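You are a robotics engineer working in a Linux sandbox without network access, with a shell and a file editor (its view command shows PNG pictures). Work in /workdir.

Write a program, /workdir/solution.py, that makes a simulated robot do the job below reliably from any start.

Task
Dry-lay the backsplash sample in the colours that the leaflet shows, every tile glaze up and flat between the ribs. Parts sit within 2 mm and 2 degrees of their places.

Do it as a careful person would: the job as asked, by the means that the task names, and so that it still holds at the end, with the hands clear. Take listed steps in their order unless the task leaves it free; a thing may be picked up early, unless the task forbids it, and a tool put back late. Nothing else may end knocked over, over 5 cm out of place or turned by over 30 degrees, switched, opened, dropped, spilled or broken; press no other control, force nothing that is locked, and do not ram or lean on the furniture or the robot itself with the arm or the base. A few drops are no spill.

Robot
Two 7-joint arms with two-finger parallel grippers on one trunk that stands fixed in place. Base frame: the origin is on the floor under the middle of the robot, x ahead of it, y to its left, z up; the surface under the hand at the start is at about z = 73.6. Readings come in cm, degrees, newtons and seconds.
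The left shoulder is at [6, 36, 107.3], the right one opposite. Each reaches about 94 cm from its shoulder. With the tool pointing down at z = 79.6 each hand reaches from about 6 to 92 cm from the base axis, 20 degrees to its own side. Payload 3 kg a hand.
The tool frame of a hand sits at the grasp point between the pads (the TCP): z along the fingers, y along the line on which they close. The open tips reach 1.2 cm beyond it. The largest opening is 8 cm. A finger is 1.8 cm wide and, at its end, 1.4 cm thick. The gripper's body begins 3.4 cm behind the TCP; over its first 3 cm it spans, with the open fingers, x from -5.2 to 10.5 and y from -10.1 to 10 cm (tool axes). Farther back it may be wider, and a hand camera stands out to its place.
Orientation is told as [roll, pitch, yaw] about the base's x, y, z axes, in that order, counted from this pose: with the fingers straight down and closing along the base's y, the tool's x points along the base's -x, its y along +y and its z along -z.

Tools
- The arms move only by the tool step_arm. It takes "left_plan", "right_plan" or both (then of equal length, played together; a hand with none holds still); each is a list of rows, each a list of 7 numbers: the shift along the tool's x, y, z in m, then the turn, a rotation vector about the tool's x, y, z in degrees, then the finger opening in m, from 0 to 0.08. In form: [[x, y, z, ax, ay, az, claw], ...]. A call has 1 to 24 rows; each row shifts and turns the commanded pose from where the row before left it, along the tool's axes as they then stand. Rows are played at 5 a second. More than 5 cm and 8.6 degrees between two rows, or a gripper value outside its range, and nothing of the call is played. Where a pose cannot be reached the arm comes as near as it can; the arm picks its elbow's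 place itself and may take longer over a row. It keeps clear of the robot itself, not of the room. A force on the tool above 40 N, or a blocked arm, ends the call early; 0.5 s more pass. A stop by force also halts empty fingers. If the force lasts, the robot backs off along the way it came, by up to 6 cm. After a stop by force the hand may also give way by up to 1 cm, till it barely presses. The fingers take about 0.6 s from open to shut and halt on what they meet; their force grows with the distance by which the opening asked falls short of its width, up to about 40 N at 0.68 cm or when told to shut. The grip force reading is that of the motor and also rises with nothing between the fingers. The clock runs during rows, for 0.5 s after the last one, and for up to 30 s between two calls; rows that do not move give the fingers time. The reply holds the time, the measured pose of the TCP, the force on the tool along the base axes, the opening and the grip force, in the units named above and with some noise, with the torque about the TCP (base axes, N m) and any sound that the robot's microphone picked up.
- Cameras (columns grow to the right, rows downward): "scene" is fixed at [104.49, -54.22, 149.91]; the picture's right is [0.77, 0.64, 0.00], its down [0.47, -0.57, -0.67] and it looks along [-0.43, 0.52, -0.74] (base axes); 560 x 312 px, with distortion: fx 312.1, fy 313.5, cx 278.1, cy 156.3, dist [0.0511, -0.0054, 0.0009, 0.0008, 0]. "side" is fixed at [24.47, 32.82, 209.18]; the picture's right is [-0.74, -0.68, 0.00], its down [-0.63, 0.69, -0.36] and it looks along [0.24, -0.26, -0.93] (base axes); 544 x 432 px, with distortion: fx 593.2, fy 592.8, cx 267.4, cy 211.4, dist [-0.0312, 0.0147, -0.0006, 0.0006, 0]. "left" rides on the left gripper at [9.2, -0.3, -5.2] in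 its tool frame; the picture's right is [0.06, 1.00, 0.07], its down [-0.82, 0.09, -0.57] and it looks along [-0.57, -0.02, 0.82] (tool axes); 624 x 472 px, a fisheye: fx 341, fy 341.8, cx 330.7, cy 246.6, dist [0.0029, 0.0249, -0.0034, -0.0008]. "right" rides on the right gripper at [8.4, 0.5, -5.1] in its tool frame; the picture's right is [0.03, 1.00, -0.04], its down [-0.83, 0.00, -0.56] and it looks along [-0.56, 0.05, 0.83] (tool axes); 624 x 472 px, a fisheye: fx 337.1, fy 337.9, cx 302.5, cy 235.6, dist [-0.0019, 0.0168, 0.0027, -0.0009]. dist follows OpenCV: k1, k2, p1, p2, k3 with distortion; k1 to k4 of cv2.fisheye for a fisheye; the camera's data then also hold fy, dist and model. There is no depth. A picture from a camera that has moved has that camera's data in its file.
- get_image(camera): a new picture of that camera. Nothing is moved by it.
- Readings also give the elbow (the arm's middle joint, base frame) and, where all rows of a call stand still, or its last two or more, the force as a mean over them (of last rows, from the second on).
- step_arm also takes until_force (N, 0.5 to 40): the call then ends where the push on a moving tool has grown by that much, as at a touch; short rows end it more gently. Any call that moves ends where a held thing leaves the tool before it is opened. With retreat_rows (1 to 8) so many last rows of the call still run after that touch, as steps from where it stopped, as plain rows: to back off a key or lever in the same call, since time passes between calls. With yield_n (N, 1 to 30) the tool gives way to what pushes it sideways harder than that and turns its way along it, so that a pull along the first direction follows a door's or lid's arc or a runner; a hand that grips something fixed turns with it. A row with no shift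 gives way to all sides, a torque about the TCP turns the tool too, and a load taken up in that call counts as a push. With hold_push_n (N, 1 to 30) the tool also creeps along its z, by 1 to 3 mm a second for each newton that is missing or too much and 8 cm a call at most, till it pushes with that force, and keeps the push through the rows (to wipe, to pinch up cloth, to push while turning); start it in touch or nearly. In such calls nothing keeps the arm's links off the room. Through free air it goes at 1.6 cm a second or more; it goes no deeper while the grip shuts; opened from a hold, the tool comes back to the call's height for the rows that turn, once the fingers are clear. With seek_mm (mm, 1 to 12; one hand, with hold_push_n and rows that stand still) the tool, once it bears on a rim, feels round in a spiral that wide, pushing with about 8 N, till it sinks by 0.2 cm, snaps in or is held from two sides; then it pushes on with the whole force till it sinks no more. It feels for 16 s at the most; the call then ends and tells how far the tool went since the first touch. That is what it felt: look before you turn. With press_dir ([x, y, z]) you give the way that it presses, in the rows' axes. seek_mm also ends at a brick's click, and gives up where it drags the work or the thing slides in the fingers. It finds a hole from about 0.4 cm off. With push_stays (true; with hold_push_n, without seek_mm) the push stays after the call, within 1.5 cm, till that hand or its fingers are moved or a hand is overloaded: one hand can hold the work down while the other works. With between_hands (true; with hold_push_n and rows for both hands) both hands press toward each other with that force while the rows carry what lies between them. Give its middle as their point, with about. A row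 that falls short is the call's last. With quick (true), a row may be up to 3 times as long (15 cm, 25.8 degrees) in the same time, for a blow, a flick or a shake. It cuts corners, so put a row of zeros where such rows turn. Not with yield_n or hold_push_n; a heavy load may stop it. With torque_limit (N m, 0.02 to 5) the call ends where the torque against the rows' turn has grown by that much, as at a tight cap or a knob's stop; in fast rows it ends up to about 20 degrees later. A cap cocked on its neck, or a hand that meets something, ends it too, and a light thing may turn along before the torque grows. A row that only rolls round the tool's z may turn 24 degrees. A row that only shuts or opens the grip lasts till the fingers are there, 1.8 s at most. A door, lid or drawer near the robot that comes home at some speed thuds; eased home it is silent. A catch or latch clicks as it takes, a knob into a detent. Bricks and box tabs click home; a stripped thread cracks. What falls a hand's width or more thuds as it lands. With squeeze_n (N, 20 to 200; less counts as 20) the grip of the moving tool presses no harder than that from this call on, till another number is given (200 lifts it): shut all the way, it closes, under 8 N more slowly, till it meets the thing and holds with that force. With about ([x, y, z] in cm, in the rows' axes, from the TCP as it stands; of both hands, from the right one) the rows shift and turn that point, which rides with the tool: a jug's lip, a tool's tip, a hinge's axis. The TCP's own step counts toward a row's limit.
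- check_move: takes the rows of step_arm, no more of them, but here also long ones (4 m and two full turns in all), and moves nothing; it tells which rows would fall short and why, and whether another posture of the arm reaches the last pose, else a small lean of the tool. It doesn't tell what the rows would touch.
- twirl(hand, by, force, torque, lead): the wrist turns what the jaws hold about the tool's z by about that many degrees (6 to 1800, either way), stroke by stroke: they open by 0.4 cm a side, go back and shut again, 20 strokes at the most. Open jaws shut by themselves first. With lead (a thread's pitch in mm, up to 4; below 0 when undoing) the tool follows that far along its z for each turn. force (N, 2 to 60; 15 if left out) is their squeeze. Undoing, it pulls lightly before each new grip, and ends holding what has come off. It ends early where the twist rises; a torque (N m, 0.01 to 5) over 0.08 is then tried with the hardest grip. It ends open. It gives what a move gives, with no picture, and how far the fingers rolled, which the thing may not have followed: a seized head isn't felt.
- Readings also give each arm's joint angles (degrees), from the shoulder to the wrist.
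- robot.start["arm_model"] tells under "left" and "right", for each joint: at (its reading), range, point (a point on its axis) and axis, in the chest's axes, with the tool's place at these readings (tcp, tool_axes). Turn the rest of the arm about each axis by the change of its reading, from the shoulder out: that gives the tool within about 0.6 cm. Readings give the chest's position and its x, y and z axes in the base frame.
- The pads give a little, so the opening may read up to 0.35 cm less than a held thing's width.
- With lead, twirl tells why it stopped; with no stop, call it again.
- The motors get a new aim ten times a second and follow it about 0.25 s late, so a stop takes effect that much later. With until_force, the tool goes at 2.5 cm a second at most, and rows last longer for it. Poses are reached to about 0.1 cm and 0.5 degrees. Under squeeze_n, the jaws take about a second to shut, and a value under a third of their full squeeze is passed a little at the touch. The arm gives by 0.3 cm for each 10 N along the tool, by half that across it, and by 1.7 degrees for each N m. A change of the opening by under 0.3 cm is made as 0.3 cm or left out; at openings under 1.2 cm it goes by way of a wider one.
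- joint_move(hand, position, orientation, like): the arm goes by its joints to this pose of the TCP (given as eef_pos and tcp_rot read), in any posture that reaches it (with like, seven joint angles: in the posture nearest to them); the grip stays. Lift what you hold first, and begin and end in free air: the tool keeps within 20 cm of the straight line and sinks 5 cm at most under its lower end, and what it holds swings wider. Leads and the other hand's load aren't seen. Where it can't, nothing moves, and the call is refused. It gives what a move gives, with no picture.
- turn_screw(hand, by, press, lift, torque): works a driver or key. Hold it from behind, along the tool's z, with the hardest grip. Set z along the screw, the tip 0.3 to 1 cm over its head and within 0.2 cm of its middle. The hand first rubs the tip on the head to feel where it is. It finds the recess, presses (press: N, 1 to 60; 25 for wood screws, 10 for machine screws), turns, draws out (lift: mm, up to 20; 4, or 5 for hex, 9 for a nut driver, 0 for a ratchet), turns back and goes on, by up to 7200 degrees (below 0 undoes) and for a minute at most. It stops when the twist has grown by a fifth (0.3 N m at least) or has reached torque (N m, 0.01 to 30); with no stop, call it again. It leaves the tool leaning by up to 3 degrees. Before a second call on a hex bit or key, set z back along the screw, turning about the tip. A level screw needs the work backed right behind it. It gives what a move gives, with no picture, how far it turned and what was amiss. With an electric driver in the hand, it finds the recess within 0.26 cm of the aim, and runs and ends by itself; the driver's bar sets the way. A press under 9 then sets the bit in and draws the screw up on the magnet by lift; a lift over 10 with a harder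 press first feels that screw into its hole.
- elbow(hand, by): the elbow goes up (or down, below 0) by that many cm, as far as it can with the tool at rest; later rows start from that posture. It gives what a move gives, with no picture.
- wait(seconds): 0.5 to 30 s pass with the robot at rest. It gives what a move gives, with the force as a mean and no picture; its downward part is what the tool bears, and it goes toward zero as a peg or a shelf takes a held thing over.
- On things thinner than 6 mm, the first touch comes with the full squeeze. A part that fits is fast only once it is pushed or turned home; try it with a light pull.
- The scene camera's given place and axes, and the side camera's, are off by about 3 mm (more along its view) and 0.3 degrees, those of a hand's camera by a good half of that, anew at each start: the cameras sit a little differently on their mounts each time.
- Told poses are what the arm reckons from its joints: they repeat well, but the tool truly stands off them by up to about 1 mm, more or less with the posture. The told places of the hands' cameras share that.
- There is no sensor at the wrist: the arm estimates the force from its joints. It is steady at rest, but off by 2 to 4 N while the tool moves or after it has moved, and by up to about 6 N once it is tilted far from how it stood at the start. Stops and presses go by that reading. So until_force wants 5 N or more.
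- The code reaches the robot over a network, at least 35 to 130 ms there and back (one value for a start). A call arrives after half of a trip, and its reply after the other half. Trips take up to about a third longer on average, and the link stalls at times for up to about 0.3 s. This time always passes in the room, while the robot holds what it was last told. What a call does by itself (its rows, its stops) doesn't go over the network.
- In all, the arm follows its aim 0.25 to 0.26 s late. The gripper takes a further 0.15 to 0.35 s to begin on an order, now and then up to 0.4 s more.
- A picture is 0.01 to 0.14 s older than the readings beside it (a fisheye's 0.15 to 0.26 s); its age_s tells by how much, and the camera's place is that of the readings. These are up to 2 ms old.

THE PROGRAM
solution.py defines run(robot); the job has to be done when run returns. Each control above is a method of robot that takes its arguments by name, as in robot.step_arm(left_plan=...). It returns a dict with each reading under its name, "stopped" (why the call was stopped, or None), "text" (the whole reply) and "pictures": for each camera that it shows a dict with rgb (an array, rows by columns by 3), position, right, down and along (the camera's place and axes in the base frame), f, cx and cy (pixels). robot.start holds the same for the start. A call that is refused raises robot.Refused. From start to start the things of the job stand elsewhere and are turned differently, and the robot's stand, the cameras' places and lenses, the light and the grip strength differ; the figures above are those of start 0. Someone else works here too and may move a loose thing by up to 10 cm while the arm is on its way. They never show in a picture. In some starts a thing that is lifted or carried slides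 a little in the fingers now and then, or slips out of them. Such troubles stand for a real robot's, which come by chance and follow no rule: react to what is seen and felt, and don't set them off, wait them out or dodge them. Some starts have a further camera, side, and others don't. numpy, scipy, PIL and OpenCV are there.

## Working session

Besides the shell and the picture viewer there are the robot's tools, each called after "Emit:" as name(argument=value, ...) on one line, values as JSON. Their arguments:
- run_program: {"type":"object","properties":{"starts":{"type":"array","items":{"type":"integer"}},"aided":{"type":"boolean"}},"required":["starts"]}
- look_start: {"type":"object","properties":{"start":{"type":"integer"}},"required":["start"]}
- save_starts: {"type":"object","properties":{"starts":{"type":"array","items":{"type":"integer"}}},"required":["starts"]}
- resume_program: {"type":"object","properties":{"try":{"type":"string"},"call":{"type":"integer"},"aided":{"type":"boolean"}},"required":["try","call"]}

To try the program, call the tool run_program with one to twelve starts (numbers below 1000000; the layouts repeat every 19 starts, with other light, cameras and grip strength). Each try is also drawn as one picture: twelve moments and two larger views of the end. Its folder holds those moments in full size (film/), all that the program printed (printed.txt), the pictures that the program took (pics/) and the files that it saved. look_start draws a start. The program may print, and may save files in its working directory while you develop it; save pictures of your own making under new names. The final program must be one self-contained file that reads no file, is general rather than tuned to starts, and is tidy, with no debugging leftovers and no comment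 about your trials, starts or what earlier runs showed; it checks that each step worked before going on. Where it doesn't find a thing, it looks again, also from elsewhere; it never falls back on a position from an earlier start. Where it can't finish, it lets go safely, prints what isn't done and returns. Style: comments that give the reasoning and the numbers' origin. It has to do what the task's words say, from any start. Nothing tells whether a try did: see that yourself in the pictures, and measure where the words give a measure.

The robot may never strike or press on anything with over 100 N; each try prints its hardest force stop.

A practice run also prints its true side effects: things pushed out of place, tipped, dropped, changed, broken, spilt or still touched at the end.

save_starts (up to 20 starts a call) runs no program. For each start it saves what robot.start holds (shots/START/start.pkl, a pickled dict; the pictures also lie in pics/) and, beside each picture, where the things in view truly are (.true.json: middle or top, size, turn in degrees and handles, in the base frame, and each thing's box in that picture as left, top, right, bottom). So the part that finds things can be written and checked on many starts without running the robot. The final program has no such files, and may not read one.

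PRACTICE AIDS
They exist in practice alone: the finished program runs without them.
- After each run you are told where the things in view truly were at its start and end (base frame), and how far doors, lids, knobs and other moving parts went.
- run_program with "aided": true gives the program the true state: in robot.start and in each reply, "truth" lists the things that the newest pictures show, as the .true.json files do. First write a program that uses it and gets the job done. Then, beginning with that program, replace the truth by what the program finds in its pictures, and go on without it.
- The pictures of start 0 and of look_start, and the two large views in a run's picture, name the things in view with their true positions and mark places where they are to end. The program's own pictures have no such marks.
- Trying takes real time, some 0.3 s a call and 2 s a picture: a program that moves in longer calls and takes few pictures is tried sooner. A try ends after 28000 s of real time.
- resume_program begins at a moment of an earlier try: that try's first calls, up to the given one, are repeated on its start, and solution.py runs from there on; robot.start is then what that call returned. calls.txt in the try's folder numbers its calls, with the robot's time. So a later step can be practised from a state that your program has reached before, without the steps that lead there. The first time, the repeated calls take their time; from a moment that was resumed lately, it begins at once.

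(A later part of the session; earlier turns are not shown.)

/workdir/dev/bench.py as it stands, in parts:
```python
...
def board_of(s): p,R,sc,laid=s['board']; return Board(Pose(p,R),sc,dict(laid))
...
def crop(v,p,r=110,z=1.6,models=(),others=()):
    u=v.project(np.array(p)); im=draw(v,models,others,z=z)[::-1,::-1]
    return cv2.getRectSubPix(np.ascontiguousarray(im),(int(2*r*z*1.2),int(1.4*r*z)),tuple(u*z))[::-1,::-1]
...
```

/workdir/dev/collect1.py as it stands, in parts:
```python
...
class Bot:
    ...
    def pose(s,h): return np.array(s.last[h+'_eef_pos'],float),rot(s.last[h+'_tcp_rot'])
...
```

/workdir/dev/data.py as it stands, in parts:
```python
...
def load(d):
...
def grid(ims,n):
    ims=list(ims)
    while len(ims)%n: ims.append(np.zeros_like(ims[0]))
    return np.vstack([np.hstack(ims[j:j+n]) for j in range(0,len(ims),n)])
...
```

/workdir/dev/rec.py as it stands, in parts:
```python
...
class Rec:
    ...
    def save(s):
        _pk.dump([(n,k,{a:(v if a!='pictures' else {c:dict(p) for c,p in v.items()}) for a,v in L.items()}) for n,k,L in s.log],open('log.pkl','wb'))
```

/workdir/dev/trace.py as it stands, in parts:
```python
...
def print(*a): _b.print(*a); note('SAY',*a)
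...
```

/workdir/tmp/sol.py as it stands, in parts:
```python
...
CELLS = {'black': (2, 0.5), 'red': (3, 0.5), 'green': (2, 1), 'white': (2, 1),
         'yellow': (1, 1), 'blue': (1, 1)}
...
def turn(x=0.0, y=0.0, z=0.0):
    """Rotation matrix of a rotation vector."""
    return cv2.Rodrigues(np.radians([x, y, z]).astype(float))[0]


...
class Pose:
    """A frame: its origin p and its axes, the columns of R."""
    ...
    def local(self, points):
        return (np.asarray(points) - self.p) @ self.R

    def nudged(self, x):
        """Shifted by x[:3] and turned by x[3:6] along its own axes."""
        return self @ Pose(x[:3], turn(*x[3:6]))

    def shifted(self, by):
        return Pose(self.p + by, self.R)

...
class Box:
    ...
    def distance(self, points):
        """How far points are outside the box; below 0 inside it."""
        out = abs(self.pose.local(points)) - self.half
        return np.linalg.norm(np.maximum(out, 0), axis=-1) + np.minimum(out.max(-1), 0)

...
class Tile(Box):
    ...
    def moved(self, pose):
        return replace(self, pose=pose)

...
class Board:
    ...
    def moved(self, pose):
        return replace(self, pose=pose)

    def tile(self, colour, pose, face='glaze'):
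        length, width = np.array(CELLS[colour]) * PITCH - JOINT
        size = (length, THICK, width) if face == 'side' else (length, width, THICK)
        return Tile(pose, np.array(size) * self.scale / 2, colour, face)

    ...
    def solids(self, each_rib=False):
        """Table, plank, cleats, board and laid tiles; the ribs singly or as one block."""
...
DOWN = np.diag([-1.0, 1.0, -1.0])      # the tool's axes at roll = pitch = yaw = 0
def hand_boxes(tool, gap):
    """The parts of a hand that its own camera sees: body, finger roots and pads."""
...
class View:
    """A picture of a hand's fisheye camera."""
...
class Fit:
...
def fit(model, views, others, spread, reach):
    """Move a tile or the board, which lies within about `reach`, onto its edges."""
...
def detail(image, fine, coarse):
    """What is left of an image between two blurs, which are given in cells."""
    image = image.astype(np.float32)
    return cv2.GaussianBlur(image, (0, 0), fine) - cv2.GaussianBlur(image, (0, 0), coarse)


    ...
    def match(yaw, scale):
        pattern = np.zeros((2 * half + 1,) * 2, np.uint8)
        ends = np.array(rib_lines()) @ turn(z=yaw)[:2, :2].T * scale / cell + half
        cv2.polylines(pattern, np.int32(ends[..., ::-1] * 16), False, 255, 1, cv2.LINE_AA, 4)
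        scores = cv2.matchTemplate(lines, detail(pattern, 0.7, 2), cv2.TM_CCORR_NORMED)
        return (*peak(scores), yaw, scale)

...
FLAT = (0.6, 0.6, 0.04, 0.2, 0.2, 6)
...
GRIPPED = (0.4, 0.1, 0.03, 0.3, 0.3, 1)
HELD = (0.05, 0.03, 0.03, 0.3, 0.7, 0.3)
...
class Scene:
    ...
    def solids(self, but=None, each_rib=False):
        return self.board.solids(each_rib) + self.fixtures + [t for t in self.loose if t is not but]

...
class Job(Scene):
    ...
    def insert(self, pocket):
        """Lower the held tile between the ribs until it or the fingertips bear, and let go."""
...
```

View /workdir/tmp/a.png

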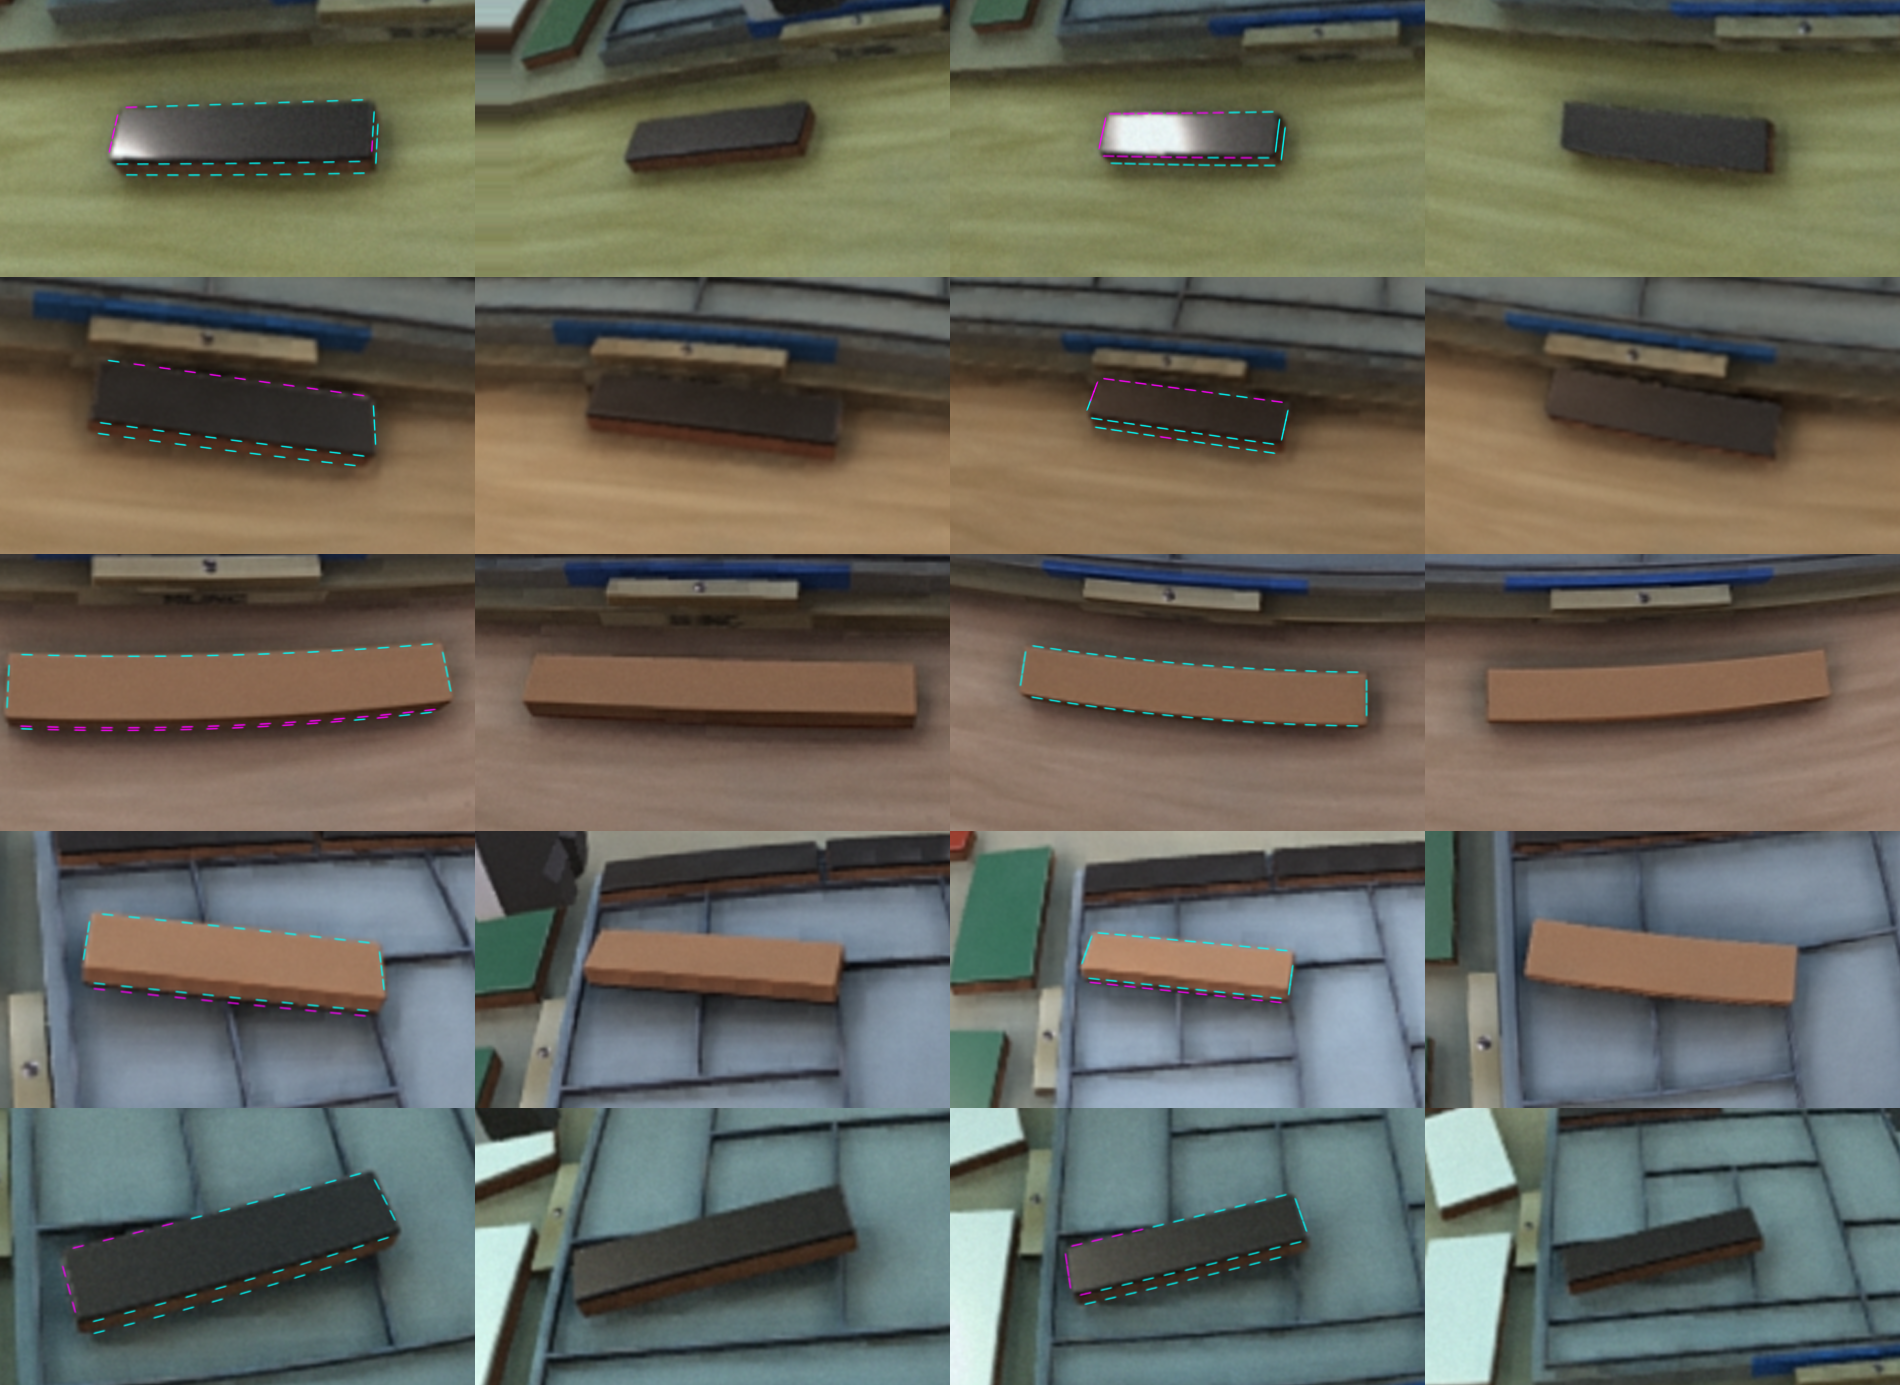

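```bash
cd /workdir; grep -v '^    ' runs/017_start5/detail.txt | grep -v 'fit follow\|fit aim\|fit confirm' | cut -c1-170 | awk 'NR<=75' | sed 's/surveyed \([0-9]*\) .*; \([^;]*\)$/surveyed \1 ..\2/'
```

```text
  touch measure_board left -0.27
 board left [63.81  0.85 75.93] -5.00 0.9935 [0.29 0.15 0.3  0.13 0.14 0.02]
  touch measure_board right -0.00
 board right [63.79  0.9  75.93] -5.31 0.9913 [ 0.05  0.02 -0.29 -0.07 -0.24  0.14]
 leaflet bbbygwgwbgwgwrr [ 23.88  19.73  -2.35  24.58 -23.88  -2.35] 59.8
 survey
 surveyed 15 ..bla [79.7  -2.25 75.29] y5
FILL Tile 1 (black) (1.75, 2, 2, 0.5, 90)
 plan lay left bla [79.94 12.51 75.28] y74 t0 hold [0.   0.   1.49] 0 slack 2.4
  locate black -1.0 0.8 0.0 -0.0 -0.1 0.1 sup 0.93 n 29 [79.84 12.44 75.28] 74.3
  fit pick black -0.5 -0.2 -0.0 0.0 -0.1 -0.1 sup 0.81 n 19 sd [0.23 0.27 0.47]
  release [ 29.87 -42.62  23.69]
SAY Tile 1 (black): INJECTED DROP.
 survey [77.86 12.62 80.28]
 surveyed 15 ..whi [ 56.38 -19.26  75.35]
TRUTH black [13.29 13.09 -0.13] yaw -118 tilt 39 | err 0.14 yaw 59 tilt 38
 plan slide left bla [78.31 12.72 75.88] y59 t38 lean 0 [ 1.   -0.09 -0.57]
  locate black 0.6 -0.3 -0.0 2.2 -0.4 1.6 sup 1.00 n 39 [78.36 12.76 75.85] 61.1
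  touch slide left -0.22
 plan slide left bla [79.35 12.67 75.29] y61 t40 lean 0 [-0.89  0.46  0.02]
  locate black -7.2 15.5 -3.0 -9.3 1.6 5.8 sup 0.46 n 39 [77.8  12.69 76.06] 68.2
  locate black -7.9 -3.0 2.3 -39.9 0.7 4.7 sup 0.41 n 78 [79.32 11.8  75.28] 66.4
SAY Tile 1 (black): the black tile is not where it was.
 survey [76.8  14.05 83.97]
 surveyed 15 ..whi [ 56.38 -19.26  75.35]
TRUTH black [14.01 12.93 -0.13] yaw -113 tilt 90 | err 0.12 yaw -113 tilt 0
 plan fetch right bla [ 79.49 -14.28  75.32] y107 t0 hold [0.8  0.   1.49] 0 slack 3.4
  locate black 1.1 -0.0 -0.3 -0.0 0.0 -0.0 sup 1.00 n 31 [ 79.46 -14.18  75.29] 107.3
  fit pick black 0.9 -0.3 -0.2 0.0 -0.0 0.1 sup 0.89 n 19 sd [0.18 0.19 0.35]
  release [-74.29  71.5  -23.93]
 plan lay left bla [48.07  2.19 74.17] y85 t0 hold [0.   0.   1.49] 0 slack 25.4
  locate black -1.6 0.2 -0.2 -0.0 -0.0 -0.1 sup 0.92 n 31 [48.04  2.02 74.15] 84.9
  fit pick black -0.0 -0.6 -0.1 -0.0 0.0 0.7 sup 1.00 n 19 sd [0.23 0.14 0.23]
  release [-0.54 -0.3  -0.11]
  touch settle left 0.02
FILL Tile 2 (black) (1.75, 0, 2, 0.5, 90)
 plan slide right bla [79.7  -2.25 75.29] y52 t0 lean 10 [-1.39 -2.66  0.02]
  locate black 0.6 0.3 -0.3 0.0 -0.1 -0.3 sup 0.98 n 42 [79.71 -2.19 75.26] 52.1
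  touch slide right 0.04
 plan lay right bla [78.32 -4.85 75.28] y52 t0 hold [0.   0.   1.49] 0 slack 1.3
  locate black 0.7 1.1 0.1 -0.1 0.1 -0.3 sup 0.83 n 26 [78.28 -4.72 75.29] 51.7
  fit pick black 0.8 -0.2 -0.2 0.0 -0.4 0.2 sup 1.00 n 18 sd [0.23 0.17 0.29]
  release [-41.95 -13.46  22.74]
SAY Tile 2 (black): INJECTED DROP.
 survey [73.33 -4.24 80.26]
 surveyed 14 ..gre [61.34 22.14 75.34] 
TRUTH black [13.96 12.95 -0.13] yaw -113 tilt 90 | err 0.12 yaw -113 tilt 0
 plan slide right bla [76.42 -5.66 75.32] y83 t0 lean 0 [ 1.   -0.09 -0.01]
  locate black 1.4 -0.4 -0.3 0.0 0.0 -0.2 sup 0.98 n 36 [76.48 -5.53 75.29] 82.9
  touch slide right 0.04
 plan lay right bla [77.48 -5.63 75.28] y83 t0 hold [0.   0.   1.49] 0 slack 2.3
  locate black -0.2 0.9 0.1 -0.0 -0.0 -1.1 sup 0.88 n 31 [77.39 -5.63 75.29] 81.8
  fit pick black 0.9 0.1 -0.0 0.0 -0.2 -0.2 sup 0.95 n 19 sd [0.23 0.14 0.24]
  release [ 0.63 -0.17  0.3 ]
  touch settle right 0.01
FILL Tile 3 (black) (1.75, -2, 2, 0.5, 90)
 plan fetch left blaSIDE [78.98 12.43 75.85] y-113 t0 hold [0.   0.   2.01] 0 slack 3.5
  locate black 0.4 -0.5 0.2 -0.1 -0.0 -0.0 sup 1.00 n 28 [78.92 12.41 75.87] -113.4
  fit pick black 0.2 0.1 0.2 -0.1 0.1 -0.2 sup 1.00 n 13 sd [0.24 0.17 0.29]
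  release [-0.59 22.98 35.41]
SAY Tile 3 (black): INJECTED DROP.
 survey [64.32 10.75 82.04]
 surveyed 12 ..gre [61.34 22.14 75.34] 
TRUTH black [2.19 9.48 0.97] yaw -108 tilt 180 | err 6.54 
FILL Tile 4 (yellow) (0, 1.5, 1, 1, 0)
 plan lay right yel [ 59.84 -34.27  75.3 ] y6 t0 hold [0.   0.   1.49] 0 slack 25.8
  locate yellow 1.0 0.5 0.1 -0.0 0.0 0.1 sup 0.93 n 25 [ 59.94 -34.21  75.31] 6.3
  fit pick yellow 0.8 0.5 0.0 -0.0 -0.0 0.0 sup 0.83 n 17 sd [0.3  0.26 0.53]
  release [-13.87  30.62  19.19]
SAY Tile 4 (yellow): INJECTED DROP.
 survey [60.5   6.6  79.92]
 surveyed 12 ..gre [61.34 22.14 75.34] 
TRUTH black [2.17 9.49 0.97] yaw -108 tilt 180 | err 6.55 
TRUTH yellow [-3.9   5.44  0.97] yaw -95 tilt 0 | err 0.15 yaw -5 tilt 0
 plan lay right yel [60.49  6.56 77.01] y-5 t0 hold [0.   0.   1.49] 0 slack 11.0
```

```bash
cd /workdir; grep -n -B1 'locate\|SAY\|TRUTH\|plan \|fit pick' runs/017_start7/detail.txt | grep 'get_image\|locate\|SAY\|TRUTH\|plan \|fit pick' | cut -d: -f2- | cut -c1-150 | grep -A0 -B1 'bla' | head -150
```

```text
 plan slide left bla [81.47 13.   76.53] y118 t0 lean 0 [-0.89  0.47 -0.02]
74-    63 get_image
  locate black 0.1 -0.3 -0.3 -0.0 0.0 0.2 sup 1.00 n 42 [81.49 13.03 76.5 ] 117.9
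 plan lay left bla [80.61 13.5  76.49] y118 t0 hold [0.   0.   1.48] 0 slack 2.2
84-    70 get_image
  locate black -0.7 1.5 0.1 -0.0 -0.0 -1.2 sup 0.86 n 31 [80.51 13.37 76.5 ] 116.8
93-    78 get_image
  fit pick black -0.9 -0.3 -0.0 0.0 -0.0 -0.7 sup 0.68 n 18 sd [0.28 0.22 0.34]
SAY Tile 1 (black): INJECTED DROP.
TRUTH black [ 5.58 12.24  0.98] yaw 92 tilt 0 | err 0.11 yaw 92 tilt 0
 plan lay left bla [71.7  12.21 78.16] y92 t0 hold [0.   0.   1.48] 0 slack 10.4
110-    87 get_image
  locate black -0.3 1.4 -0.2 -0.0 -0.0 -0.2 sup 0.79 n 31 [71.56 12.18 78.14] 91.8
113-    89 get_image
  locate black -0.3 1.5 -0.2 -0.0 -0.1 -0.3 sup 0.78 n 62 [71.55 12.17 78.13] 91.7
120-    95 get_image
  fit pick black -0.6 -0.7 -0.1 -0.0 -0.0 0.6 sup 0.79 n 19 sd [0.27 0.17 0.27]
 plan slide right bla [79.02 -2.78 76.49] y87 t0 lean 5 [-0.93 -1.77  0.02]
154-    120 get_image
  locate black 1.0 0.9 0.1 0.0 0.0 -0.1 sup 0.98 n 39 [78.94 -2.67 76.5 ] 86.5
 plan lay right bla [78.01 -4.44 76.52] y87 t0 hold [0.   0.   1.48] 0 slack 1.5
165-    128 get_image
  locate black 0.3 -0.3 0.1 -0.1 -0.1 -0.3 sup 1.00 n 20 [78.04 -4.42 76.53] 86.2
173-    135 get_image
  fit pick black 0.9 -0.1 -0.0 -0.0 -0.2 -0.0 sup 1.00 n 19 sd [0.2  0.13 0.22]
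SAY Tile 2 (black): INJECTED DROP.
TRUTH black [ 6.98 -3.59  0.98] yaw 86 tilt 0 | err 0.13 yaw 86 tilt 0
 plan lay right bla [71.54 -3.89 78.19] y86 t0 hold [0.   0.   1.48] 0 slack 7.3
191-    145 get_image
  locate black 0.4 -0.7 -0.3 -0.1 -0.1 -1.2 sup 0.82 n 31 [71.62 -3.85 78.16] 84.5
SAY Tile 2 (black): the black tile leaves the fingers no room.
TRUTH black [ 6.98 -3.62  0.98] yaw 86 tilt 0 | err 0.12 yaw 86 tilt 0
 plan lay right bla [71.55 -3.86 78.18] y86 t0 hold [0.   0.   1.48] 0 slack 7.3
209-    156 get_image
  locate black 0.7 -0.7 -0.2 -0.1 -0.0 -1.3 sup 0.82 n 31 [71.63 -3.8  78.16] 84.5
SAY Tile 2 (black): the black tile leaves the fingers no room.
TRUTH black [ 6.96 -3.62  0.98] yaw 86 tilt 0 | err 0.12 yaw 86 tilt 0
 plan lay right bla [71.56 -3.86 78.18] y86 t0 hold [0.   0.   1.48] 0 slack 7.3
229-    169 get_image
  locate black 0.6 -0.6 -0.2 -0.1 -0.0 -1.1 sup 0.82 n 31 [71.63 -3.81 78.16] 84.6
SAY Tile 2 (black): the black tile leaves the fingers no room.
TRUTH black [ 6.96 -3.6   0.98] yaw 86 tilt 0 | err 0.14 yaw 86 tilt 0
 plan lay right bla [71.56 -3.89 78.19] y86 t0 hold [0.   0.   1.48] 0 slack 7.3
246-    179 get_image
  locate black 0.9 -0.8 -0.3 -0.1 0.0 -1.1 sup 0.81 n 31 [71.65 -3.8  78.16] 84.6
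SAY Tile 2 (black): the black tile leaves the fingers no room.
TRUTH black [ 6.96 -3.61  0.98] yaw 86 tilt 0 | err 0.12 yaw 86 tilt 0
 plan lay right bla [71.51 -3.85 78.21] y86 t0 hold [0.   0.   1.48] 0 slack 7.3
263-    189 get_image
  locate black 0.6 -1.1 -0.6 -0.1 -0.0 -1.2 sup 0.82 n 31 [71.63 -3.8  78.15] 84.7
SAY Tile 2 (black): the black tile leaves the fingers no room.
TRUTH black [ 6.97 -3.61  0.98] yaw 86 tilt 0 | err 0.11 yaw 86 tilt 0
 plan lay right bla [71.54 -3.84 78.2 ] y86 t0 hold [0.   0.   1.48] 0 slack 7.3
280-    199 get_image
  locate black 0.8 -0.8 -0.3 -0.1 -0.1 -1.1 sup 0.83 n 31 [71.62 -3.77 78.16] 84.7
286-    204 get_image
  fit pick black 1.1 -0.1 -0.1 0.0 -0.1 -0.3 sup 0.91 n 19 sd [0.2  0.13 0.22]
 plan slide right bla [ 79.78 -13.39  76.47] y46 t0 lean 0 [-1.76  0.94  0.05]
314-    225 get_image
  locate black 0.1 1.1 0.2 0.0 -0.2 -0.1 sup 0.99 n 42 [ 79.71 -13.3   76.49] 45.9
 plan lay right bla [ 77.95 -12.36  76.54] y46 t0 hold [0.   0.   1.48] 0 slack 4.4
327-    235 get_image
  locate black -3.4 1.1 6.3 4.4 4.3 -1.4 sup 0.90 n 19 [ 77.63 -12.53  77.16] 44.3
333-    240 get_image
  fit pick black -0.9 0.4 -0.0 -0.0 -0.0 0.5 sup 0.67 n 13 sd [0.27 0.33 0.57]
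SAY Tile 3 (black): the black tile is not between the fingers.
 plan lay right bla [ 78.01 -12.5   76.51] y46 t0 hold [0.   0.   1.48] 0 slack 4.4
347-    248 get_image
  locate black -2.6 2.5 5.8 9.1 3.8 -1.4 sup 0.88 n 19 [ 77.65 -12.51  77.09] 43.9
 plan fetch right bla [ 77.65 -12.51  77.09] y44 t10 hold [-0.8   0.    1.48] 0 slack 2.6
351-    250 get_image
  locate black 0.2 -0.7 -0.2 -1.3 -0.6 0.3 sup 0.95 n 19 [ 77.71 -12.54  77.05] 44.4
357-    255 get_image
  fit pick black -0.9 0.1 -0.0 -0.0 -0.0 0.3 sup 0.70 n 11 sd [0.31 0.44 0.7 ]
SAY Tile 3 (black): the black tile is not between the fingers.
 plan lay right bla [ 78.02 -12.47  76.49] y46 t0 hold [0.   0.   1.48] 0 slack 4.4
371-    263 get_image
  locate black 0.3 0.2 0.3 -0.0 -0.1 0.7 sup 0.87 n 31 [ 78.03 -12.43  76.53] 46.4
377-    268 get_image
  fit pick black 0.4 -0.1 -0.2 0.0 -0.3 -0.3 sup 1.00 n 18 sd [0.2  0.16 0.28]
SAY Tile 3 (black): INJECTED DROP.
TRUTH black [  6.83 -11.94   0.98] yaw -110 tilt 0 | err 0.10 yaw 70 tilt 0
 plan lay right bla [ 70.61 -12.13  78.19] y70 t0 hold [0.   0.   1.48] 0 slack 11.4
394-    277 get_image
  locate black 0.6 -0.5 -0.3 -0.0 0.0 -0.1 sup 0.59 n 31 [ 70.68 -12.09  78.16] 69.4
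397-    279 get_image
  locate black 0.6 -0.5 -0.3 -0.0 0.0 -0.3 sup 0.54 n 62 [ 70.68 -12.09  78.16] 69.2
SAY Tile 3 (black): the black tile is not where it was.
TRUTH black [  6.83 -11.9    0.98] yaw -110 tilt 0 | err 0.11 yaw 69 tilt 0
 plan lay right bla [ 70.63 -12.15  78.19] y69 t0 hold [0.   0.   1.48] 0 slack 11.4
410-    285 get_image
  locate black 1.0 -0.4 -0.3 -0.0 -0.0 0.2 sup 0.59 n 31 [ 70.7  -12.08  78.16] 69.6
413-    287 get_image
  locate black 1.0 -0.4 -0.3 -0.0 -0.0 0.1 sup 0.54 n 62 [ 70.7  -12.07  78.16] 69.4
SAY Tile 3 (black): the black tile is not where it was.
TRUTH black [  6.83 -11.9    0.98] yaw -110 tilt 0 | err 0.10 yaw 69 tilt 0
 plan lay right bla [ 70.63 -12.14  78.18] y69 t0 hold [0.   0.   1.48] 0 slack 11.4
426-    293 get_image
  locate black 0.6 -0.3 -0.2 -0.0 -0.0 0.1 sup 0.59 n 31 [ 70.68 -12.1   78.16] 69.5
429-    295 get_image
  locate black 0.7 -0.4 -0.0 -0.0 0.0 0.0 sup 0.53 n 62 [ 70.69 -12.09  78.18] 69.4
SAY Tile 3 (black): the black tile is not where it was.
TRUTH black [  6.84 -11.9    0.98] yaw -110 tilt 0 | err 0.11 yaw 69 tilt 0
 plan lay right bla [ 70.6  -12.15  78.2 ] y69 t0 hold [0.   0.   1.48] 0 slack 11.4
442-    301 get_image
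  locate black 0.9 -0.5 -0.4 -0.0 -0.0 0.1 sup 0.59 n 31 [ 70.68 -12.09  78.16] 69.6
445-    303 get_image
  locate black 0.9 -0.6 -0.2 -0.0 0.0 -0.1 sup 0.51 n 62 [ 70.68 -12.08  78.18] 69.4
SAY Tile 3 (black): the black tile is not where it was.
TRUTH black [  6.84 -11.91   0.98] yaw -110 tilt 0 | err 0.09 yaw 69 tilt 0
 plan lay right bla [ 70.62 -12.14  78.18] y69 t0 hold [0.   0.   1.48] 0 slack 11.4
458-    309 get_image
  locate black 0.6 -0.6 -0.2 -0.0 0.0 0.3 sup 0.60 n 31 [ 70.7  -12.1   78.16] 69.6
461-    311 get_image
  locate black 0.6 -0.7 -0.1 -0.0 0.0 0.1 sup 0.53 n 62 [ 70.7  -12.1   78.17] 69.4
SAY Tile 3 (black): the black tile is not where it was.
--
SAY Tile 4 (yellow): INJECTED DROP.
TRUTH black [  6.77 -12.01   0.98] yaw -110 tilt 0 | err 0.08 yaw 70 tilt 0
--
SAY Tile 5 (green): INJECTED DROP.
TRUTH black [  6.76 -12.01   0.98] yaw -110 tilt 0 | err 0.08 yaw 70 tilt 0
--
SAY Tile 6 (white): INJECTED DROP.
TRUTH black [  6.77 -12.04   0.98] yaw -110 tilt 0 | err 0.08 yaw 70 tilt 0
--
SAY Tile 7 (green): INJECTED DROP.
TRUTH black [  6.74 -12.03   0.98] yaw -110 tilt 0 | err 0.08 yaw 70 tilt 0
--
SAY Tile 8 (white): INJECTED DROP.
TRUTH black [  6.87 -11.88   0.98] yaw -110 tilt 0 | err 0.08 yaw 70 tilt 0
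--
SAY Tile 8 (white): the tile slipped out of the fingers.
TRUTH black [  6.88 -11.83   0.98] yaw -110 tilt 0 | err 0.08 yaw 70 tilt 0
--
SAY Tile 9 (blue): INJECTED DROP.
TRUTH black [  6.81 -11.91   0.98] yaw -110 tilt 0 | err 0.08 yaw 70 tilt 0
--
SAY Tile 10 (green): INJECTED DROP.
TRUTH black [  6.91 -11.93   0.98] yaw -110 tilt 0 | err 0.11 yaw 70 tilt 0
--
  fit pick green 0.0 0.3 0.6 -0.0 -0.1 -0.2 sup 1.00 n 29 sd [0.15 0.09 0.16]
 plan fetch right bla [ 70.69 -12.06  78.15] y70 t0 hold [0.   0.   1.48] 0 slack 11.3
1023-    714 get_image
  locate black -0.2 0.3 -0.1 -0.1 0.0 -0.9 sup 0.70 n 31 [ 70.65 -12.07  78.13] 68.6
1026-    716 get_image
  locate black -0.2 -0.1 0.2 -0.1 0.1 -0.2 sup 0.54 n 62 [ 70.69 -12.08  78.17] 69.3
SAY Tile 11 (white): the black tile is not where it was.
TRUTH black [  6.81 -11.9    0.98] yaw -110 tilt 0 | err 0.10 yaw 69 tilt 0
 plan fetch right bla [ 70.61 -12.15  78.19] y69 t0 hold [0.   0.   1.48] 0 slack 11.4
```

```bash
cd /workdir/dev; cat > runv.py <<'E'
import sys; sys.path.insert(0,'/workdir/dev')
from bench import *
class Run:
    def __init__(s,d):
        s.L=pickle.load(open(f'/workdir/runs/{d}/log.pkl','rb')); s.ST=pickle.load(open(f'/workdir/runs/{d}/states.pkl','rb'))
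    def state(s,i): return [x for x in s.ST if x['call']<i][-1]
    def view(s,i):
        n,k,r=s.L[i]; h=k['camera']; last=next(r for n,k,r in s.L[i::-1] if n!='get_image'); st=s.state(i)
        mount,off=st['arms'][h=='right']
        tool=Pose(last[h+'_eef_pos']+off,Rotation.from_euler('xyz',last[h+'_tcp_rot'],degrees=True).as_matrix()@DOWN)
        v=View(r['pictures'][h],mount,hand_boxes(tool,last[h+'_finger_gap'])); v.told=v.told.shifted(off); v.truth=r.get('truth'); v.tool=tool; v.gap=last[h+'_finger_gap']; return v
    def scene(s,i):
        st=s.state(i); b=board_of(st); return b,[b.tile(c,Pose(p,R)) for c,p,R in st['loose']]
E
cat > v1.py <<'E'
from runv import *
R=Run('017_start7'); ims=[]
for i in (145,235,277,279,78,240):
    v=R.view(i); b,loose=R.scene(i); t=min(loose,key=lambda t:np.linalg.norm((t.pose.p-v.tool.p)[:2])+9*(t.colour!='black'))
    q=min((q for q in v.truth if 'black' in q['name']),key=lambda q:np.linalg.norm(q['centre']-t.pose.p))
    sol=b.solids(True)+[o for o in loose if o is not t]
    t=t.moved(Pose(q['centre'],turn(z=q['yaw']))); f=fit(t,[v],sol,FLAT,.2); print(i,f.support,f.count,f.model.pose.p-t.pose.p,f.model.pose.yaw-t.pose.yaw)
    ims+=[crop(v,t.pose.p,r=130,z=1.9,models=m,others=sol) for m in([],[f.model])]
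save('a.png',grid(ims,4))
E
python v1.py
```

```text
145 0.8366314223707083 31 [ 0.12 -0.03  0.01] -1.4085594737460525
235 0.8460313879164274 31 [ 0.13 -0.03  0.01] 0.41491202666907157
277 0.6288336849031364 31 [ 0.07  0.04 -0.01] -0.6204704768393299
279 0.5091316852459011 31 [0.13 0.03 0.  ] -1.7700620312842972
78 0.6817873845729635 19 [ 0.12 -0.11 -0.01] -1.283780404668292
240 1.0 14 [ 0.12  0.05 -0.04] 0.24700223499169738
```

View /workdir/tmp/a.png

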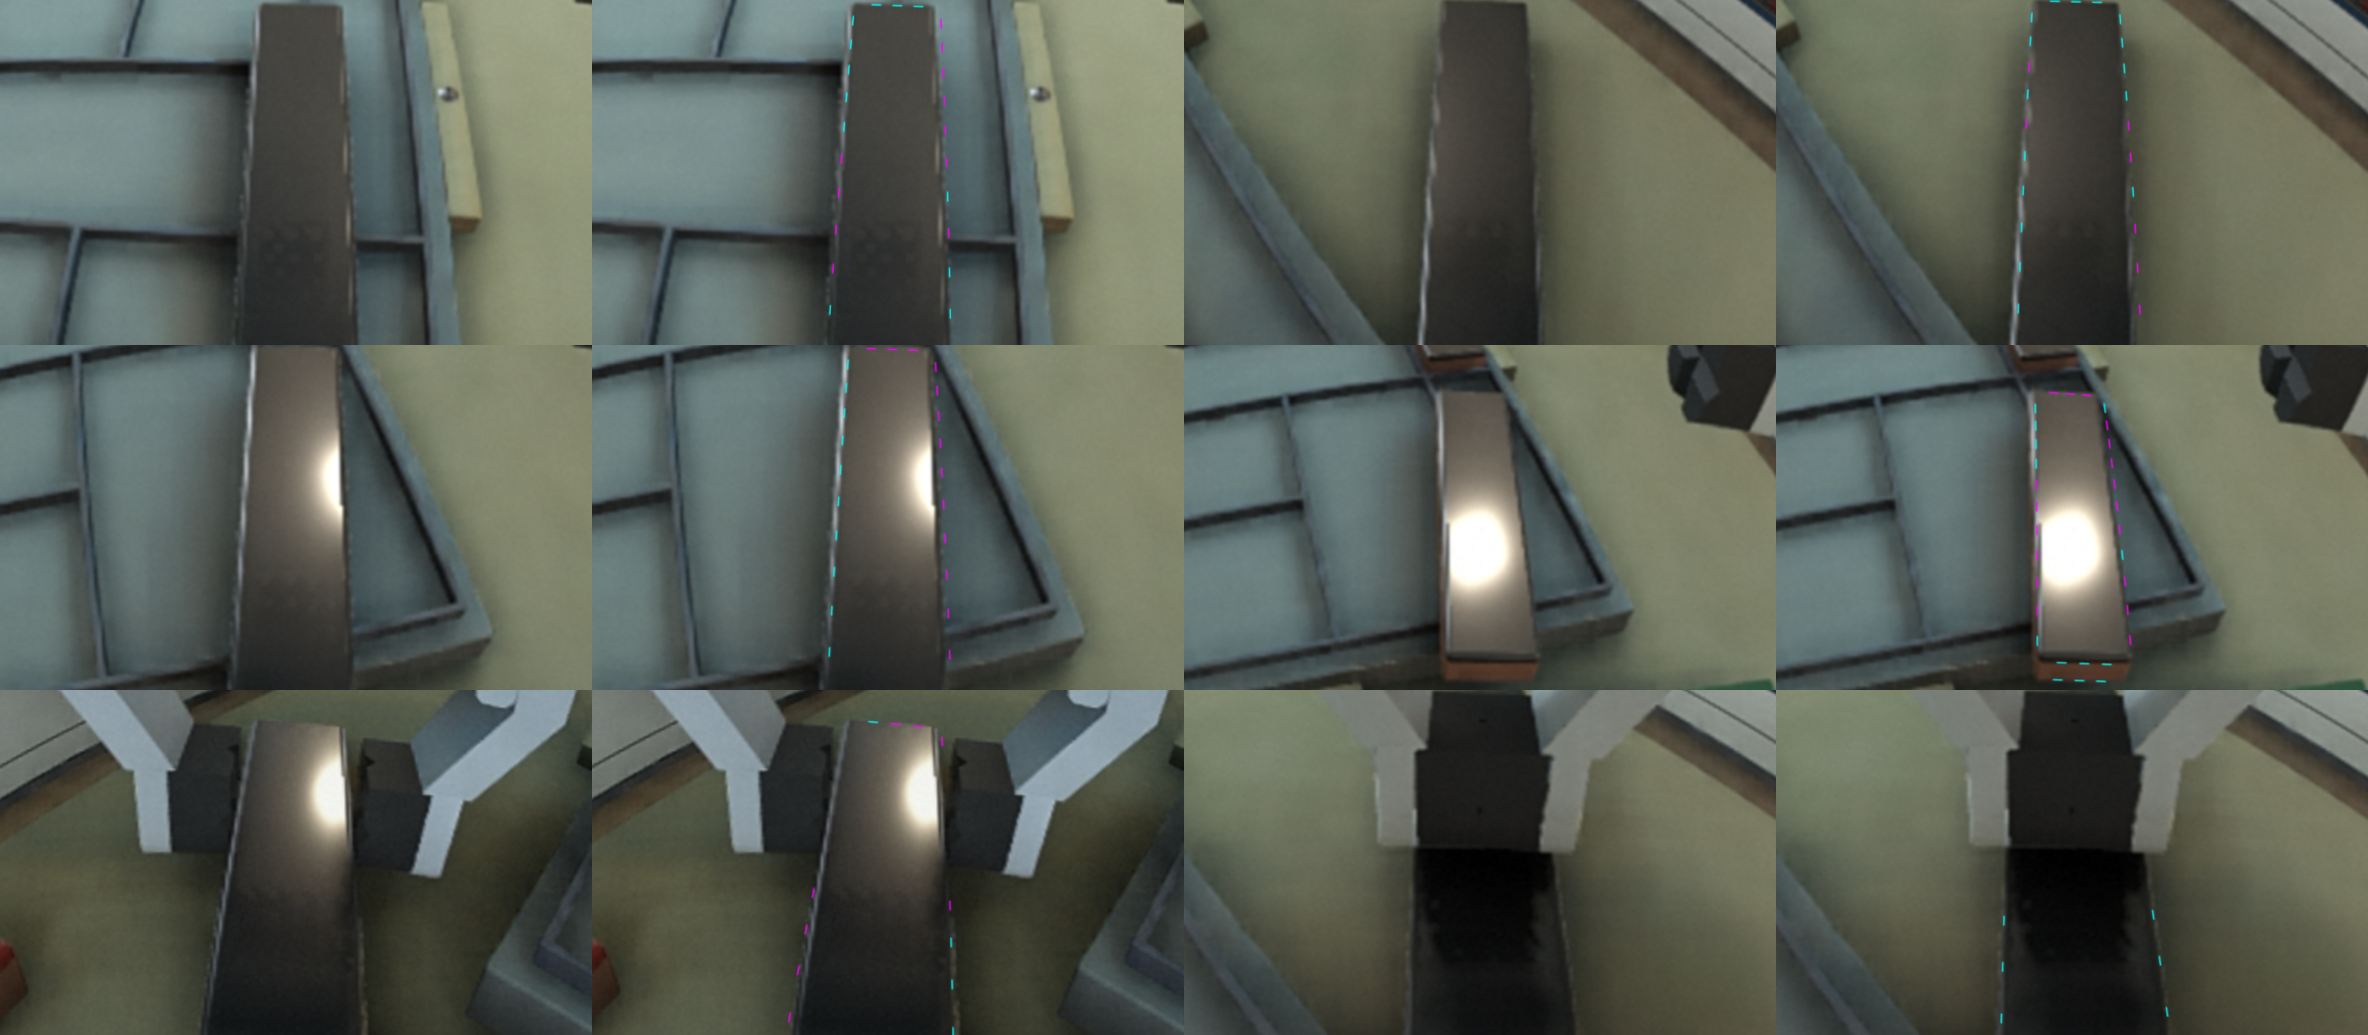

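```bash
cd /workdir; for c in black red green white blue yellow; do cat runs/01[0-7]*/detail.txt runs/00[5-9]*/detail.txt 2>/dev/null | grep "fit pick $c" | awk -v c=$c '{n++; y+=$9*$9; l+=$5*$5; s+=$11; if($11<0.7)k++} END{print c,n,"yaw rms",sqrt(y/n),"lat rms",sqrt(l/n),"sup",s/n,"low",k}'; done; ls -la runs/*/log.pkl | awk '{print $5/1e6,$9}' | tail -40; ls runs/*/states.pkl | wc -l
```

```text
black 132 yaw rms 0.559491 lat rms 0.669916 sup 0.8975 low 10
red 68 yaw rms 0.407467 lat rms 0.395749 sup 0.961176 low 1
green 125 yaw rms 0.368456 lat rms 0.814027 sup 0.90784 low 12
white 100 yaw rms 0.25593 lat rms 0.474025 sup 0.9594 low 5
blue 26 yaw rms 0.283522 lat rms 1.14338 sup 0.823077 low 
yellow 37 yaw rms 0.288519 lat rms 0.50081 sup 0.818649 low 1
12.4388 runs/002_start0/log.pkl
11.2249 runs/004_start0/log.pkl
94.1899 runs/006_start1/log.pkl
99.5694 runs/006_start10/log.pkl
78.0907 runs/006_start14/log.pkl
78.0957 runs/006_start15/log.pkl
94.2041 runs/006_start17/log.pkl
99.552 runs/006_start3/log.pkl
20.3738 runs/007_start0/log.pkl
3.90113 runs/007_start10/log.pkl
102.111 runs/009_start1/log.pkl
84.9425 runs/009_start3/log.pkl
404.054 runs/010_start0/log.pkl
229.701 runs/010_start10/log.pkl
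418.408 runs/010_start14/log.pkl
136.566 runs/010_start17/log.pkl
99.2194 runs/011_start14/log.pkl
90.0963 runs/012_start0/log.pkl
79.2172 runs/015_start13/log.pkl
85.7655 runs/015_start16/log.pkl
91.9265 runs/015_start2/log.pkl
87.3057 runs/015_start4/log.pkl
202.756 runs/017_start15/log.pkl
150.656 runs/017_start5/log.pkl
253.111 runs/017_start6/log.pkl
217.836 runs/017_start7/log.pkl
20
```

```bash
cd /workdir/dev; mkdir -p ../tmp/close; cat > cut_close.py <<'E'
from runv import *
import re
for f in sorted(glob.glob('/workdir/runs/*/states.pkl')):
    d=f.split('/')[-2]; R=Run(d); out=[]; i=None; done=set()
    crash=min([i for i,(n,k,r) in enumerate(R.L) if i and 'heard: crash' in r.get('text','')]+[1e9])
    for line in open(f'/workdir/runs/{d}/detail.txt'):
        m=re.match(r'\s+(\d+) get_image',line)
        if m: i=int(m[1]); continue
        m=re.match(r'  (locate|fit pick|fit aim_at) (\w+)',line)
        if not m or i in done or i>crash: continue
        done.add(i); v=R.view(i)
        if not v.truth: continue
        c=m[2]; Q=[q for q in v.truth if q['name'].startswith(c) and q['name'].endswith('tile')]
        if not Q: continue
        q=min(Q,key=lambda q:np.linalg.norm((q['centre']-v.tool.p)[:2]))
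        if np.linalg.norm((q['centre']-v.tool.p)[:2])>8: continue
        key=(m[1],tuple(np.round(v.tool.p)))
        if key in done: continue
        done.add(key)
        n,k,r=R.L[i]; B=[x for x in v.truth if 'ribbed' in x['name']]
        out.append(dict(i=i,kind=m[1].split()[-1],h=k['camera'],pic=r['pictures'][k['camera']],tool=(v.tool.p,v.tool.R),gap=v.gap,q=q,B=B,st=R.state(i)))
    pickle.dump(out,open(f'/workdir/tmp/close/{d}.pkl','wb')); print(d,len(out))
E
python cut_close.py; python - <<'E'
import pickle
o=pickle.load(open('/workdir/tmp/close/017_start7.pkl','rb')); print(o[0]['q'],o[0]['B'])
E
```

```text
009_start1 70
009_start3 62
010_start0 15
010_start10 95
010_start14 73
010_start17 88
011_start14 65
012_start0 60
015_start13 61
015_start16 65
015_start2 62
015_start4 62Traceback (most recent call last):
  File "/workdir/dev/cut_close.py", line 4, in <module>
    d=f.split('/')[-2]; R=Run(d); out=[]; i=None; done=set()
                          ~~~^^^
  File "/workdir/dev/runv.py", line 5, in __init__
    s.L=pickle.load(open(f'/workdir/runs/{d}/log.pkl','rb')); s.ST=pickle.load(open(f'/workdir/runs/{d}/states.pkl','rb'))
                    ~~~~^^^^^^^^^^^^^^^^^^^^^^^^^^^^^^^^^^^
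FileNotFoundError: [Errno 2] No such file or directory: '/workdir/runs/016_start15/log.pkl'
Traceback (most recent call last):
  File "<stdin>", line 2, in <module>
FileNotFoundError: [Errno 2] No such file or directory: '/workdir/tmp/close/017_start7.pkl'
```

```bash
cd /workdir/dev; sed -i "s#runs/\*/states.pkl#runs/'+sys.argv[1]+'*/states.pkl#" cut_close.py; python cut_close.py 017; python - <<'E'
import pickle
o=pickle.load(open('/workdir/tmp/close/017_start7.pkl','rb')); print(o[0]['q'],o[0]['B'])
E
cat > t_close.py <<'E'
from bench import *
import time
def cases():
    for f in sorted(glob.glob('/workdir/tmp/close/*.pkl')):
        for o in pickle.load(open(f,'rb')):
            st=o['st']; mount,off=st['arms'][o['h']=='right']; tool=Pose(*o['tool'])
            v=View(o['pic'],mount,hand_boxes(tool,o['gap'])); v.told=v.told.shifted(off); v.tool=tool; b=board_of(st); q=o['q']
            o['name']=os.path.basename(f)[:-4]+':%d'%o['i']; o['run']=f
            loose=[b.tile(c,Pose(p,R)) for c,p,R in st['loose']]; c=q['name'].split()[0]
            own=[t for t in loose if t.colour==c]
            if own: loose.remove(min(own,key=lambda t:np.linalg.norm(t.pose.p-q['centre'])))
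            yield o,v,b,b.solids(True)+loose,b.tile(c,Pose(q['centre'],turn(z=q['yaw'])))
if __name__=='__main__':
    rng=np.random.default_rng(0); res=[]; t0=time.time()
    for o,v,b,sol,t in cases():
        if o['q']['tilt']>1: continue
        if o['kind']=='locate':
            g=t.moved(t.pose.nudged(rng.normal(size=6)*[.15,.15,0,0,0,1])); sol=[x for x in sol if x.distance(t.pose.p)<t.half[0]+5]
            f=fit(fit(g,[v],sol,FLAT,.7).model,[v],sol,FLAT,.35); e=np.r_[f.model.pose.p-t.pose.p,f.model.pose.yaw-t.pose.yaw]
        else:
            if abs(o['gap']-2*t.half[1])>.4 or v.tool.tilt>2: continue
            l=v.tool.local(t.pose.p); g=t.moved(v.tool@Pose([l[0],0,l[2]],DOWN))
            if o['kind']=='aim_at': f=fit(g,[v],(),(.15,)+HELD[1:],.25)
            else: f=fit(g,[v],sol,GRIPPED,.4)
            e=np.r_[g.pose.local(f.model.pose.p),f.model.pose.yaw-g.pose.yaw]
        e[3]=(e[3]+180)%360-180
        res.append((o['kind'],t.colour,o['run']+o['h'],e,f.support,o['name']))
    bias={k:np.median([r[3] for r in res if (r[0],r[2])==k],0) for k in {(r[0],r[2]) for r in res}}
    for kind in('locate','pick','aim_at'):
        for c in CELLS:
            R=[r for r in res if r[:2]==(kind,c)]; e=np.array([r[3]-bias[r[0],r[2]] for r in R]); s=np.array([r[4] for r in R]); d=np.linalg.norm(e[:,:2],axis=1)*10
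            print('%-6s %-6s n%3d xy %.2f %.2f mm max %.1f  yaw %.2f max %.1f  sup'%(kind,c,len(R),*np.sqrt((e[:,:2]**2).mean(0))*10,d.max(),np.sqrt((e[:,3]**2).mean()),abs(e[:,3]).max()),np.percentile(s,[0,5,25,50]),R[s.argmin()][5],R[d.argmax()][5])
    print(time.time()-t0)
E
python t_close.py
```

```text
017_start15 96
017_start5 28
017_start6 94
017_start7 86
{'name': 'black border tile', 'centre': [81.4, 13.0, 76.5], 'size': [9.4, 2.1, 1.1], 'yaw': 118.0, 'tilt': 0, 'foot_top_z': [75.9, 77.0]} []
locate black  n118 xy 0.90 0.54 mm max 4.5  yaw 0.85 max 5.8  sup [0.22 0.64 0.84 0.92] 010_start17:210 017_start15:89
locate red    n 45 xy 0.66 0.59 mm max 2.1  yaw 0.37 max 1.4  sup [0.5  0.93 1.   1.  ] 017_start6:923 011_start14:563
locate green  n 72 xy 0.45 0.45 mm max 1.7  yaw 0.27 max 0.8  sup [0.   0.94 1.   1.  ] 010_start10:839 010_start10:837
locate white  n 78 xy 0.60 0.45 mm max 4.8  yaw 0.29 max 0.9  sup [0.82 0.94 1.   1.  ] 015_start2:569 010_start14:1119
locate yellow n 20 xy 0.43 0.43 mm max 1.3  yaw 0.36 max 1.0  sup [0.71 0.76 0.9  0.98] 015_start4:184 012_start0:169
locate blue   n 18 xy 0.47 0.63 mm max 1.4  yaw 0.25 max 0.5  sup [0.9  0.94 1.   1.  ] 017_start6:527 009_start1:391
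pick   black  n 63 xy 0.50 0.39 mm max 1.4  yaw 0.58 max 1.5  sup [0.6  0.67 0.81 0.92] 015_start2:129 010_start14:67
pick   red    n 36 xy 0.58 0.19 mm max 1.2  yaw 0.22 max 0.7  sup [0.8  0.97 0.99 1.  ] 010_start10:1000 010_start10:1015
pick   green  n 66 xy 0.40 0.18 mm max 1.4  yaw 0.20 max 0.6  sup [0.78 0.83 0.93 1.  ] 017_start7:651 010_start17:510
pick   white  n 72 xy 0.42 0.16 mm max 1.3  yaw 0.18 max 0.6  sup [0.71 0.94 1.   1.  ] 009_start3:445 010_start17:563
pick   yellow n 19 xy 0.44 0.14 mm max 1.1  yaw 0.22 max 0.6  sup [0.8  0.8  0.83 0.83] 011_start14:247 017_start6:298
pick   blue   n 18 xy 0.75 0.19 mm max 2.2  yaw 0.16 max 0.3  sup [0.67 0.67 0.83 0.83] 017_start7:607 010_start10:676
aim_at black  n 67 xy 0.53 0.17 mm max 1.4  yaw 0.13 max 0.5  sup [0.73 0.76 0.86 0.95] 010_start17:83 010_start10:1065
aim_at red    n 54 xy 0.38 0.18 mm max 1.1  yaw 0.16 max 0.3  sup [0.75 0.87 0.97 1.  ] 010_start10:1018 010_start17:716
aim_at green  n 81 xy 0.48 0.14 mm max 1.2  yaw 0.13 max 0.3  sup [0.73 0.79 0.91 0.98] 015_start16:320 011_start14:439
aim_at white  n 86 xy 0.35 0.13 mm max 0.9  yaw 0.12 max 0.3  sup [0.64 0.74 0.96 0.99] 017_start6:794 009_start3:233
aim_at yellow n 15 xy 0.71 0.10 mm max 1.6  yaw 0.06 max 0.2  sup [0.81 0.83 0.83 0.83] 017_start5:346 010_start17:270
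aim_at blue   n 15 xy 0.54 0.08 mm max 1.2  yaw 0.13 max 0.2  sup [0.73 0.79 0.83 0.83] 017_start6:557 017_start6:557
13.451087951660156
```

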